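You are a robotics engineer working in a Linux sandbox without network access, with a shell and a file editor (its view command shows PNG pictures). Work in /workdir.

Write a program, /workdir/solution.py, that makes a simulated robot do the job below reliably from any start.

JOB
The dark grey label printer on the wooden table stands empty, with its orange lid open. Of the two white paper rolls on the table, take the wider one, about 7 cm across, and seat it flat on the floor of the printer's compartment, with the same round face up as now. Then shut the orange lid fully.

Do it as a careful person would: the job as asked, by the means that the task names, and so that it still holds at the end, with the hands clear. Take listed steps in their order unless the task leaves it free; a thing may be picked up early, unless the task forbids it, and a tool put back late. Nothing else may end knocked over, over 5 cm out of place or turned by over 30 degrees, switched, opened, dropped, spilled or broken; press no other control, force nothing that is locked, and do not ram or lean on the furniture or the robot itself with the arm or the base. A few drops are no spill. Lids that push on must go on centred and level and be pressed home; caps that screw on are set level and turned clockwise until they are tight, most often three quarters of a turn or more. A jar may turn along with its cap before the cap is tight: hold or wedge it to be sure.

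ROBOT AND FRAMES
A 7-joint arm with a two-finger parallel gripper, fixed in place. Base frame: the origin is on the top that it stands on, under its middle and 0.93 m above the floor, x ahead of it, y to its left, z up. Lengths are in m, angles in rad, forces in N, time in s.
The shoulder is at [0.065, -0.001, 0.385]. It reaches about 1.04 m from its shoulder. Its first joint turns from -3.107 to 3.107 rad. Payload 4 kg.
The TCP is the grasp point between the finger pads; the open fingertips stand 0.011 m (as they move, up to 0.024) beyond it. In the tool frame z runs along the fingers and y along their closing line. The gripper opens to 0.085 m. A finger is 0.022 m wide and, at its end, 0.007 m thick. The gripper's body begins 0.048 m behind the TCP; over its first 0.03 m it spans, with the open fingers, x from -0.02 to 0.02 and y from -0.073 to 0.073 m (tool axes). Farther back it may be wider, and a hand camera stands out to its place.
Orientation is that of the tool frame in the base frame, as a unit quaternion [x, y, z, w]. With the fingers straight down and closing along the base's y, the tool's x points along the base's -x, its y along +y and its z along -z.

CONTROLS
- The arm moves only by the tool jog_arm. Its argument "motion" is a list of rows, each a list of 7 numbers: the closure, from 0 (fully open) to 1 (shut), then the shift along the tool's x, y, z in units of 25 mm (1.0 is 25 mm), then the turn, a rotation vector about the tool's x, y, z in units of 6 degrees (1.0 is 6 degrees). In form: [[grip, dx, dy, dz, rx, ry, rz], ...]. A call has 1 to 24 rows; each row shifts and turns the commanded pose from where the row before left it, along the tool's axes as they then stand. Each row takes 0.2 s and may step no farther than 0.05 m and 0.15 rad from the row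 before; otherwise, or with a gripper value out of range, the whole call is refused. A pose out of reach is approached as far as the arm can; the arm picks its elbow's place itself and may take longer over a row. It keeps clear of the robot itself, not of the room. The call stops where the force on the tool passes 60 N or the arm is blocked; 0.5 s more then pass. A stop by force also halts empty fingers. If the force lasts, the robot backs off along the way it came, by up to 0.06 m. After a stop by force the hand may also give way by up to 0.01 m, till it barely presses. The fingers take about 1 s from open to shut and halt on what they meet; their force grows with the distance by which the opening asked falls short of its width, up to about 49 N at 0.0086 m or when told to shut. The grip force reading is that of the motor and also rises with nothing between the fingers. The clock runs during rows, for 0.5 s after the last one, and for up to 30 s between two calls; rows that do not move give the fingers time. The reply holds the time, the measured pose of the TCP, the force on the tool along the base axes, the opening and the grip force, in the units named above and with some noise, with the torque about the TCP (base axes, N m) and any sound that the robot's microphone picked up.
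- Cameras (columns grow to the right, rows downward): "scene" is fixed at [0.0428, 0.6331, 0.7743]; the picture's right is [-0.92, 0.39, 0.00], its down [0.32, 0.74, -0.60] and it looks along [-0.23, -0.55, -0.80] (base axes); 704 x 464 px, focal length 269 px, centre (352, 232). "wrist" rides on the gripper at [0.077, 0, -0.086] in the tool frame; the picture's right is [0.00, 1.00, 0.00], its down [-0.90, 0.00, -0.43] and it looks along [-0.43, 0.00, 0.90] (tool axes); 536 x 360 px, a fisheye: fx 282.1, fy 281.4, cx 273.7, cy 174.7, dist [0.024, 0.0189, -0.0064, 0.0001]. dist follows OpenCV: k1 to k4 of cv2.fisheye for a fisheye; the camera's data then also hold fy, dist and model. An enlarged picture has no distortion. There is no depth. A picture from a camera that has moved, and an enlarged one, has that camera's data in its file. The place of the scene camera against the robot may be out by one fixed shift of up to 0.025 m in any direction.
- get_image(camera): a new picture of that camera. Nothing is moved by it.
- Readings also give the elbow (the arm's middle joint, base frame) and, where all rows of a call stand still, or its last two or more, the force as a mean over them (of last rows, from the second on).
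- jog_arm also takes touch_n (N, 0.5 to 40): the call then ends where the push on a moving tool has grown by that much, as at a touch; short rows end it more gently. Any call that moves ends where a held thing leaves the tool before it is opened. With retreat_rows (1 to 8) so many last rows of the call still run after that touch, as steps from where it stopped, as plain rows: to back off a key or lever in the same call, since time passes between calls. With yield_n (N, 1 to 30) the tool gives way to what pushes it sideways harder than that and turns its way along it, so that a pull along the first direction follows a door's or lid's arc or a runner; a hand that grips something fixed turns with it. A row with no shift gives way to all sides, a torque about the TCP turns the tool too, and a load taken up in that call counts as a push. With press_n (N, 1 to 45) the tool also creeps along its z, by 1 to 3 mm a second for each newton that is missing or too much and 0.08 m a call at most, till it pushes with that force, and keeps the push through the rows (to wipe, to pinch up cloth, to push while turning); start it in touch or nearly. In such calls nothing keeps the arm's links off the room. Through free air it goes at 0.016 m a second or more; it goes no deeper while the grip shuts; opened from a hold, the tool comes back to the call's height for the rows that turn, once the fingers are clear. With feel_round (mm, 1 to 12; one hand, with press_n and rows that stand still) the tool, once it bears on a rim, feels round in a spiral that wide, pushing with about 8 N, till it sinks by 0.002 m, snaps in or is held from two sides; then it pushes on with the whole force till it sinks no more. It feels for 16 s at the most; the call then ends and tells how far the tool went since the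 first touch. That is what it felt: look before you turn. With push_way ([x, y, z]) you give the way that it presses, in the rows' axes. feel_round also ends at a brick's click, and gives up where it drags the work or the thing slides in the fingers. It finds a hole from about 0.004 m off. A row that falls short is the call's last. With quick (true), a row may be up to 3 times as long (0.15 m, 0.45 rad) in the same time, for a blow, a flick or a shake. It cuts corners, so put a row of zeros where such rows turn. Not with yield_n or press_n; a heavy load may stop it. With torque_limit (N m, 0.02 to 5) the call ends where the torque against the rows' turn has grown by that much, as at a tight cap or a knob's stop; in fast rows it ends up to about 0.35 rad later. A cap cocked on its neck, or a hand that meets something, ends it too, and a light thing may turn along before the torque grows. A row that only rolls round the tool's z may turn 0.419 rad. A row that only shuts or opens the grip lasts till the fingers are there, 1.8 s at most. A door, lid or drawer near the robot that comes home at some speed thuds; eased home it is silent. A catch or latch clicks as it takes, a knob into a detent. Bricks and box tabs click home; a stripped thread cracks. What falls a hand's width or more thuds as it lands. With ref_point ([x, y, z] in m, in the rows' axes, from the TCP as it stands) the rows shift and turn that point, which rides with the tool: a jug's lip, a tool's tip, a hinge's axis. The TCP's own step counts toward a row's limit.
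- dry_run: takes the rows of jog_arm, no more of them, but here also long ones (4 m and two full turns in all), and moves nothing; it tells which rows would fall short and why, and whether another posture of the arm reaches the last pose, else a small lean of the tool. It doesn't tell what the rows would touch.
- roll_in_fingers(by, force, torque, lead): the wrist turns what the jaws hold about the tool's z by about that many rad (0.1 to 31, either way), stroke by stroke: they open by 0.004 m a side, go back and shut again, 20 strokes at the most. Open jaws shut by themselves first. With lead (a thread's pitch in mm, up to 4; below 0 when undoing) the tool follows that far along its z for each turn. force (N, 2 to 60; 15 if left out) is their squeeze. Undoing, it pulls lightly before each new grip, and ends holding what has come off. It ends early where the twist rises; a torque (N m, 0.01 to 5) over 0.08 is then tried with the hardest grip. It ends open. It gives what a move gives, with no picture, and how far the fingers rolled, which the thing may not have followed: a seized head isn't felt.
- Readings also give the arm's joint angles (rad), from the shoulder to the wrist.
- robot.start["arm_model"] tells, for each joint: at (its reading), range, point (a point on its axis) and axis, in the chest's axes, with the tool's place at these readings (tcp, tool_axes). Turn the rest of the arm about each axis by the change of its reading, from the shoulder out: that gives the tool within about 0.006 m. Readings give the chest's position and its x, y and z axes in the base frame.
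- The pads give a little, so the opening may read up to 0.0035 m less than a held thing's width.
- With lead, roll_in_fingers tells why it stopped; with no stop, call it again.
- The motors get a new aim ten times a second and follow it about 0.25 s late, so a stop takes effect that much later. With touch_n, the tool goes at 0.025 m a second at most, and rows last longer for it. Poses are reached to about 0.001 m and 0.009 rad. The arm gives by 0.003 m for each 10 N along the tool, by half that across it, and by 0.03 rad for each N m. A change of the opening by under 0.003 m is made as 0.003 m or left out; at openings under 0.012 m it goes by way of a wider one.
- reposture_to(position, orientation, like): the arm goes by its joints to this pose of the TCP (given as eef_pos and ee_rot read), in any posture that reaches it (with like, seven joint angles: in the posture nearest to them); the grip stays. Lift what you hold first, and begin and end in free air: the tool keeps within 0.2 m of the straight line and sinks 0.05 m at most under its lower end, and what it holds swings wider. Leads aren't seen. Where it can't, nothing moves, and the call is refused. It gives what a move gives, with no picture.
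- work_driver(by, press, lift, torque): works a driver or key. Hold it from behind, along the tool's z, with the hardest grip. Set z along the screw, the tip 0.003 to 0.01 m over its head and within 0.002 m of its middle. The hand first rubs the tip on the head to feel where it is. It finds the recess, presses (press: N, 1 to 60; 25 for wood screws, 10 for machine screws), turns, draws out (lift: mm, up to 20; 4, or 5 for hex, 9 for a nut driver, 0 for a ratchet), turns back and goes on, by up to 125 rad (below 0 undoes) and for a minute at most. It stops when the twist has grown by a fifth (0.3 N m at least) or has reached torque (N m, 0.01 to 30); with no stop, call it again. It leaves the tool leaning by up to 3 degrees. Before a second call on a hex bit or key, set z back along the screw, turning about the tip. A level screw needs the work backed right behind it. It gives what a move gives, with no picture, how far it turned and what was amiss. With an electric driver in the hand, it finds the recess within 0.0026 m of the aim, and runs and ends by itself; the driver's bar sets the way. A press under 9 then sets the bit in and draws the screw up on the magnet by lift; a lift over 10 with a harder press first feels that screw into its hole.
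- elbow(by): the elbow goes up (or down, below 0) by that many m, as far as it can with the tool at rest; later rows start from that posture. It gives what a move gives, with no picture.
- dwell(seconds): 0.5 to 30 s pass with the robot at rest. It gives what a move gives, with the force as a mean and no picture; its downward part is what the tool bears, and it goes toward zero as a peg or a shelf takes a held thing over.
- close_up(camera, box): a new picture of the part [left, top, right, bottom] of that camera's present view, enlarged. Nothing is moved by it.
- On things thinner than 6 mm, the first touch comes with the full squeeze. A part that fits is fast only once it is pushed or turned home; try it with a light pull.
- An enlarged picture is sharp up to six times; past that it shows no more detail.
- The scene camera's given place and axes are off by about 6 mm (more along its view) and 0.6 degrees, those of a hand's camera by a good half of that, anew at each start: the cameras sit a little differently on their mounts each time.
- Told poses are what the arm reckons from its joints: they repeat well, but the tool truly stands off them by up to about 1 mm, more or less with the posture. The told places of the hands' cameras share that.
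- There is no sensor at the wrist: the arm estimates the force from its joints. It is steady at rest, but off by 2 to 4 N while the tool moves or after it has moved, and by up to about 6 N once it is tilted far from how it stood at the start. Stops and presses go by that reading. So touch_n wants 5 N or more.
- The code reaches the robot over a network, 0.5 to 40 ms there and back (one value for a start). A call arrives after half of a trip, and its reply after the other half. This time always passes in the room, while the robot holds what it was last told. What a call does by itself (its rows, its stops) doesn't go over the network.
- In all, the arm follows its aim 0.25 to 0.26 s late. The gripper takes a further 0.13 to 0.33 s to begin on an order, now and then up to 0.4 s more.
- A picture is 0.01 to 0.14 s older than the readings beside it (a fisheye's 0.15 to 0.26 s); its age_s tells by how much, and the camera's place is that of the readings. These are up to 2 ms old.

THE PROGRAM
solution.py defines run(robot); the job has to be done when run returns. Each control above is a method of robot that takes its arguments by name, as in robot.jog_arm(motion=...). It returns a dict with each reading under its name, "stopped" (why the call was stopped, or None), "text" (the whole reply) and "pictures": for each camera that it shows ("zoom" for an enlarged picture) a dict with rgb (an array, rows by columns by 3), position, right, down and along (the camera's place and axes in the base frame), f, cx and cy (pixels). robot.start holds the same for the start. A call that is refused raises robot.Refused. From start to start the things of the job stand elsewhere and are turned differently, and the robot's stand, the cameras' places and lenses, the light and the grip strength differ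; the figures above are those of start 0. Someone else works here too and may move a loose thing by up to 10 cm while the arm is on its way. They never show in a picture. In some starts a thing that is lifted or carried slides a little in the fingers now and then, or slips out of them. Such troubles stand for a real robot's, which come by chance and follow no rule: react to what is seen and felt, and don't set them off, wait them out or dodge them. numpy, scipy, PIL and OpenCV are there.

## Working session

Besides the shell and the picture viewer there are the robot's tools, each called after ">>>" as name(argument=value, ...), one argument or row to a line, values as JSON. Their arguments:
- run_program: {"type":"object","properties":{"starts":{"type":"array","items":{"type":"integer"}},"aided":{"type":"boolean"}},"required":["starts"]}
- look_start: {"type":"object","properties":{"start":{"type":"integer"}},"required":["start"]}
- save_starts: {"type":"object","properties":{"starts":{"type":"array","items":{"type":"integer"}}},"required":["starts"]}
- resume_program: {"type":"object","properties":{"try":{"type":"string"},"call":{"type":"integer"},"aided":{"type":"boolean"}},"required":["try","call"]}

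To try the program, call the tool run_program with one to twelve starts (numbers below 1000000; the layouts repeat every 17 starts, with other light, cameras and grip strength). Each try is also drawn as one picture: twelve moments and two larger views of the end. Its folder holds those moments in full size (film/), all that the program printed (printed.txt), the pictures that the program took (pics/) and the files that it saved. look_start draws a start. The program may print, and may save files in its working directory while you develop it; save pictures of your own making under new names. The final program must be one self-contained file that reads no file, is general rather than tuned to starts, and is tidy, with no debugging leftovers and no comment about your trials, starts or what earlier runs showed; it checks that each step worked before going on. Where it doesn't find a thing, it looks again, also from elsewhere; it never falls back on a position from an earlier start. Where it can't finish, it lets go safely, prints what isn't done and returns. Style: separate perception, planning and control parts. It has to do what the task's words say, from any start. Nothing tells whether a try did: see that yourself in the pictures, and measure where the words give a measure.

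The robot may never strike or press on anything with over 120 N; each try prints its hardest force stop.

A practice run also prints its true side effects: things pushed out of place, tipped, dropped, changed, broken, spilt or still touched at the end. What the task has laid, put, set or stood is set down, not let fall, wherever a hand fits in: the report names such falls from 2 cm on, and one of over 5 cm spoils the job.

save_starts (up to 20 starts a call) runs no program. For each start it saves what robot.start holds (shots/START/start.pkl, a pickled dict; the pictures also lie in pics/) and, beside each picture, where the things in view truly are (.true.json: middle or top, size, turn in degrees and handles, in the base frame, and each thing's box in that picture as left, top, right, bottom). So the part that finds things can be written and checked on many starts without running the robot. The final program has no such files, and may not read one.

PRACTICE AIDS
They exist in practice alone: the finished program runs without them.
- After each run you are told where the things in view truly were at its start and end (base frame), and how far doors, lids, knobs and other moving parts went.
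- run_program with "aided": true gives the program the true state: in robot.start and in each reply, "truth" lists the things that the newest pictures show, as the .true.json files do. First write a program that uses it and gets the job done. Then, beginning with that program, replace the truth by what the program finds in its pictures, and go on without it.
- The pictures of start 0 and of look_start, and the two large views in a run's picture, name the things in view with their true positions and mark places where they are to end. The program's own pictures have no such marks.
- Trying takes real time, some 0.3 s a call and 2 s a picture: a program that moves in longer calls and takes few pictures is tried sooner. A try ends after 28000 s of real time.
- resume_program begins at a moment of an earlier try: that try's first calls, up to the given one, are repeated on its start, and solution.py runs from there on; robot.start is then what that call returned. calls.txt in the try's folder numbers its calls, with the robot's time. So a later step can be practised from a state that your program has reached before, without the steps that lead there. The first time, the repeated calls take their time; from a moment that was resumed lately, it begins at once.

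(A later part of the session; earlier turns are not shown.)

View /workdir/dev/a.png

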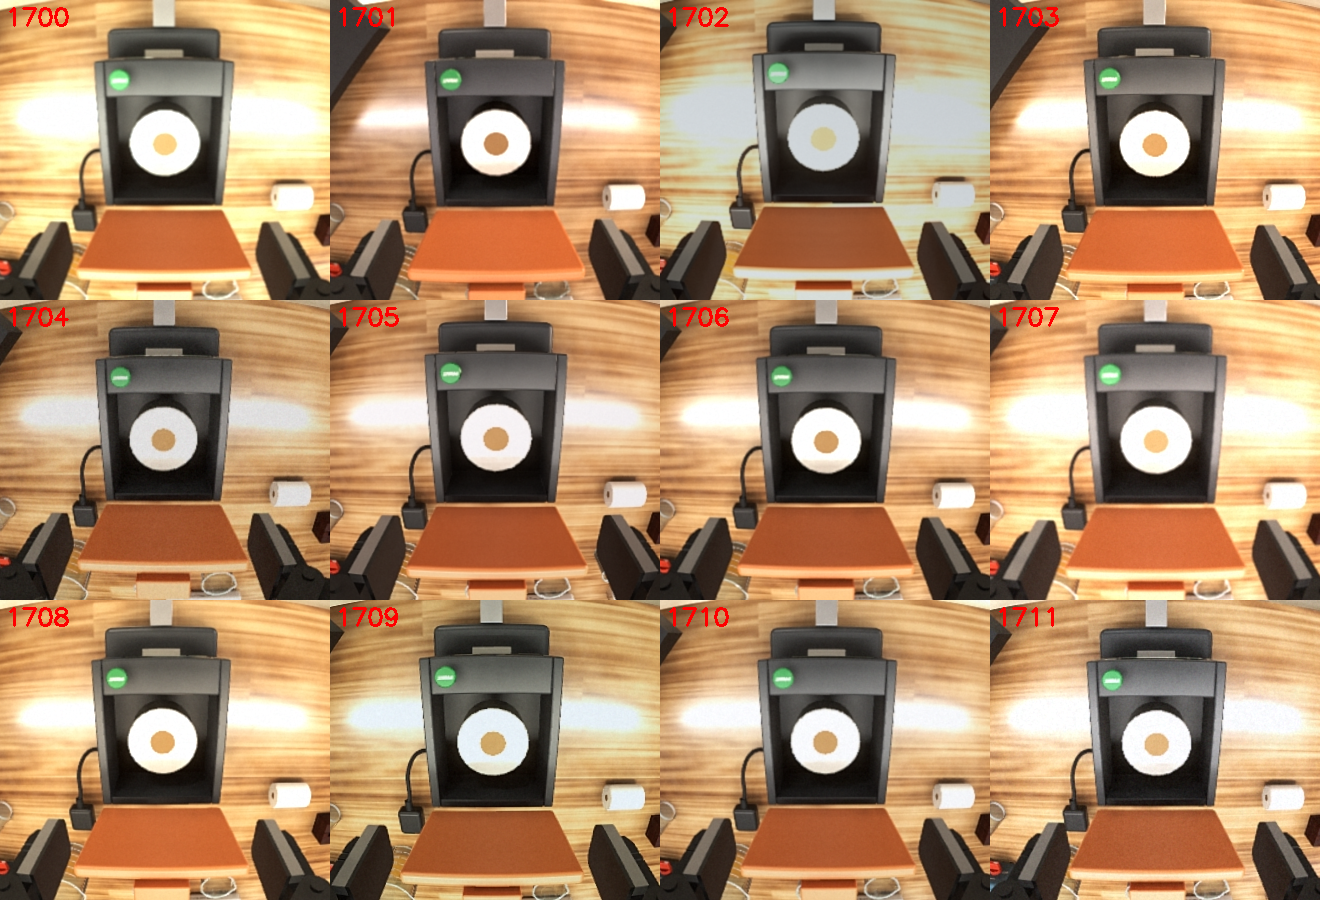

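View /workdir/runs/019_start1708/film.png

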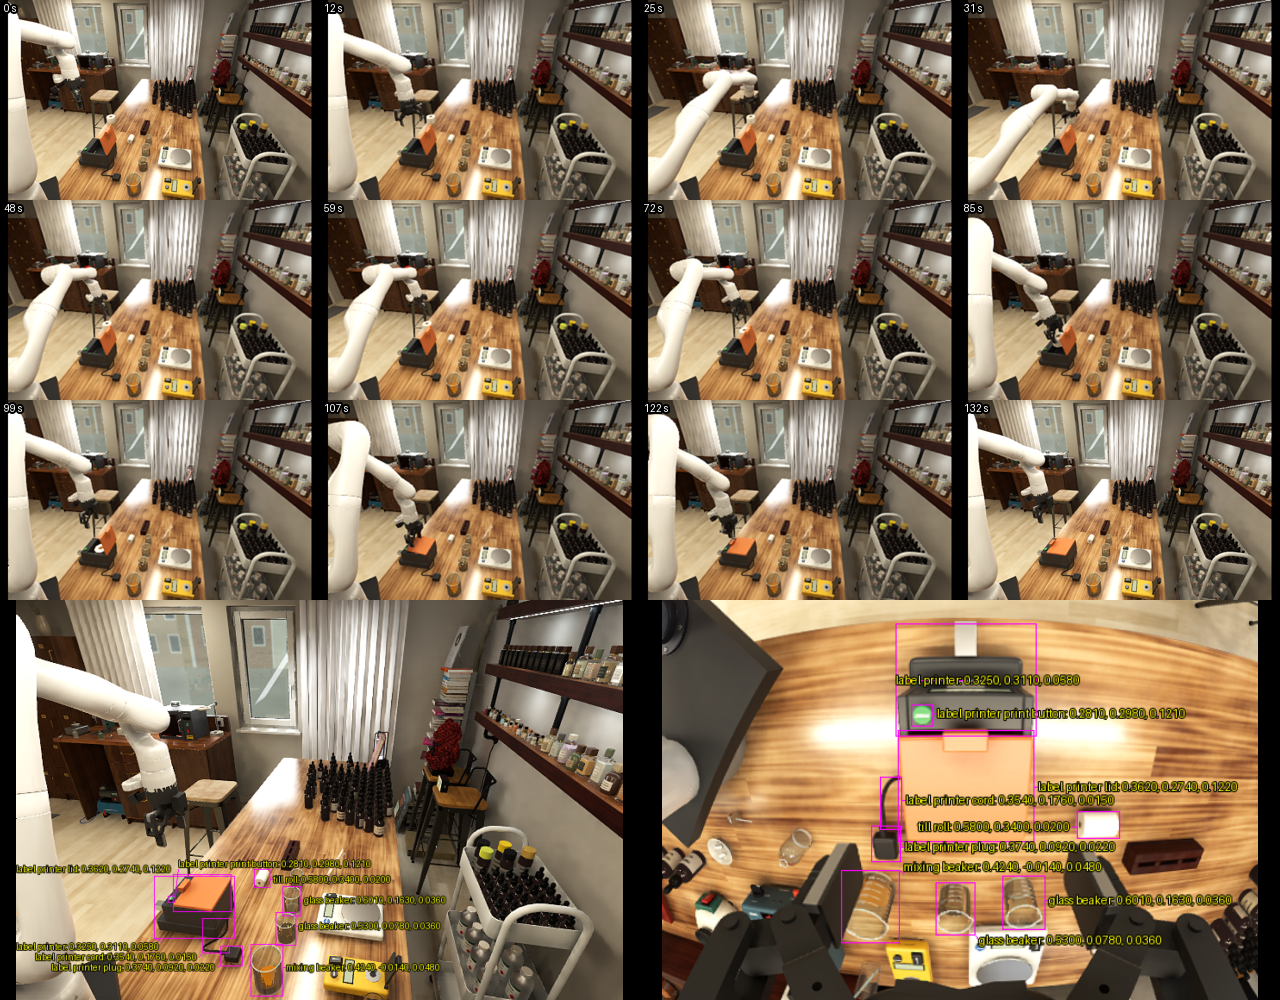

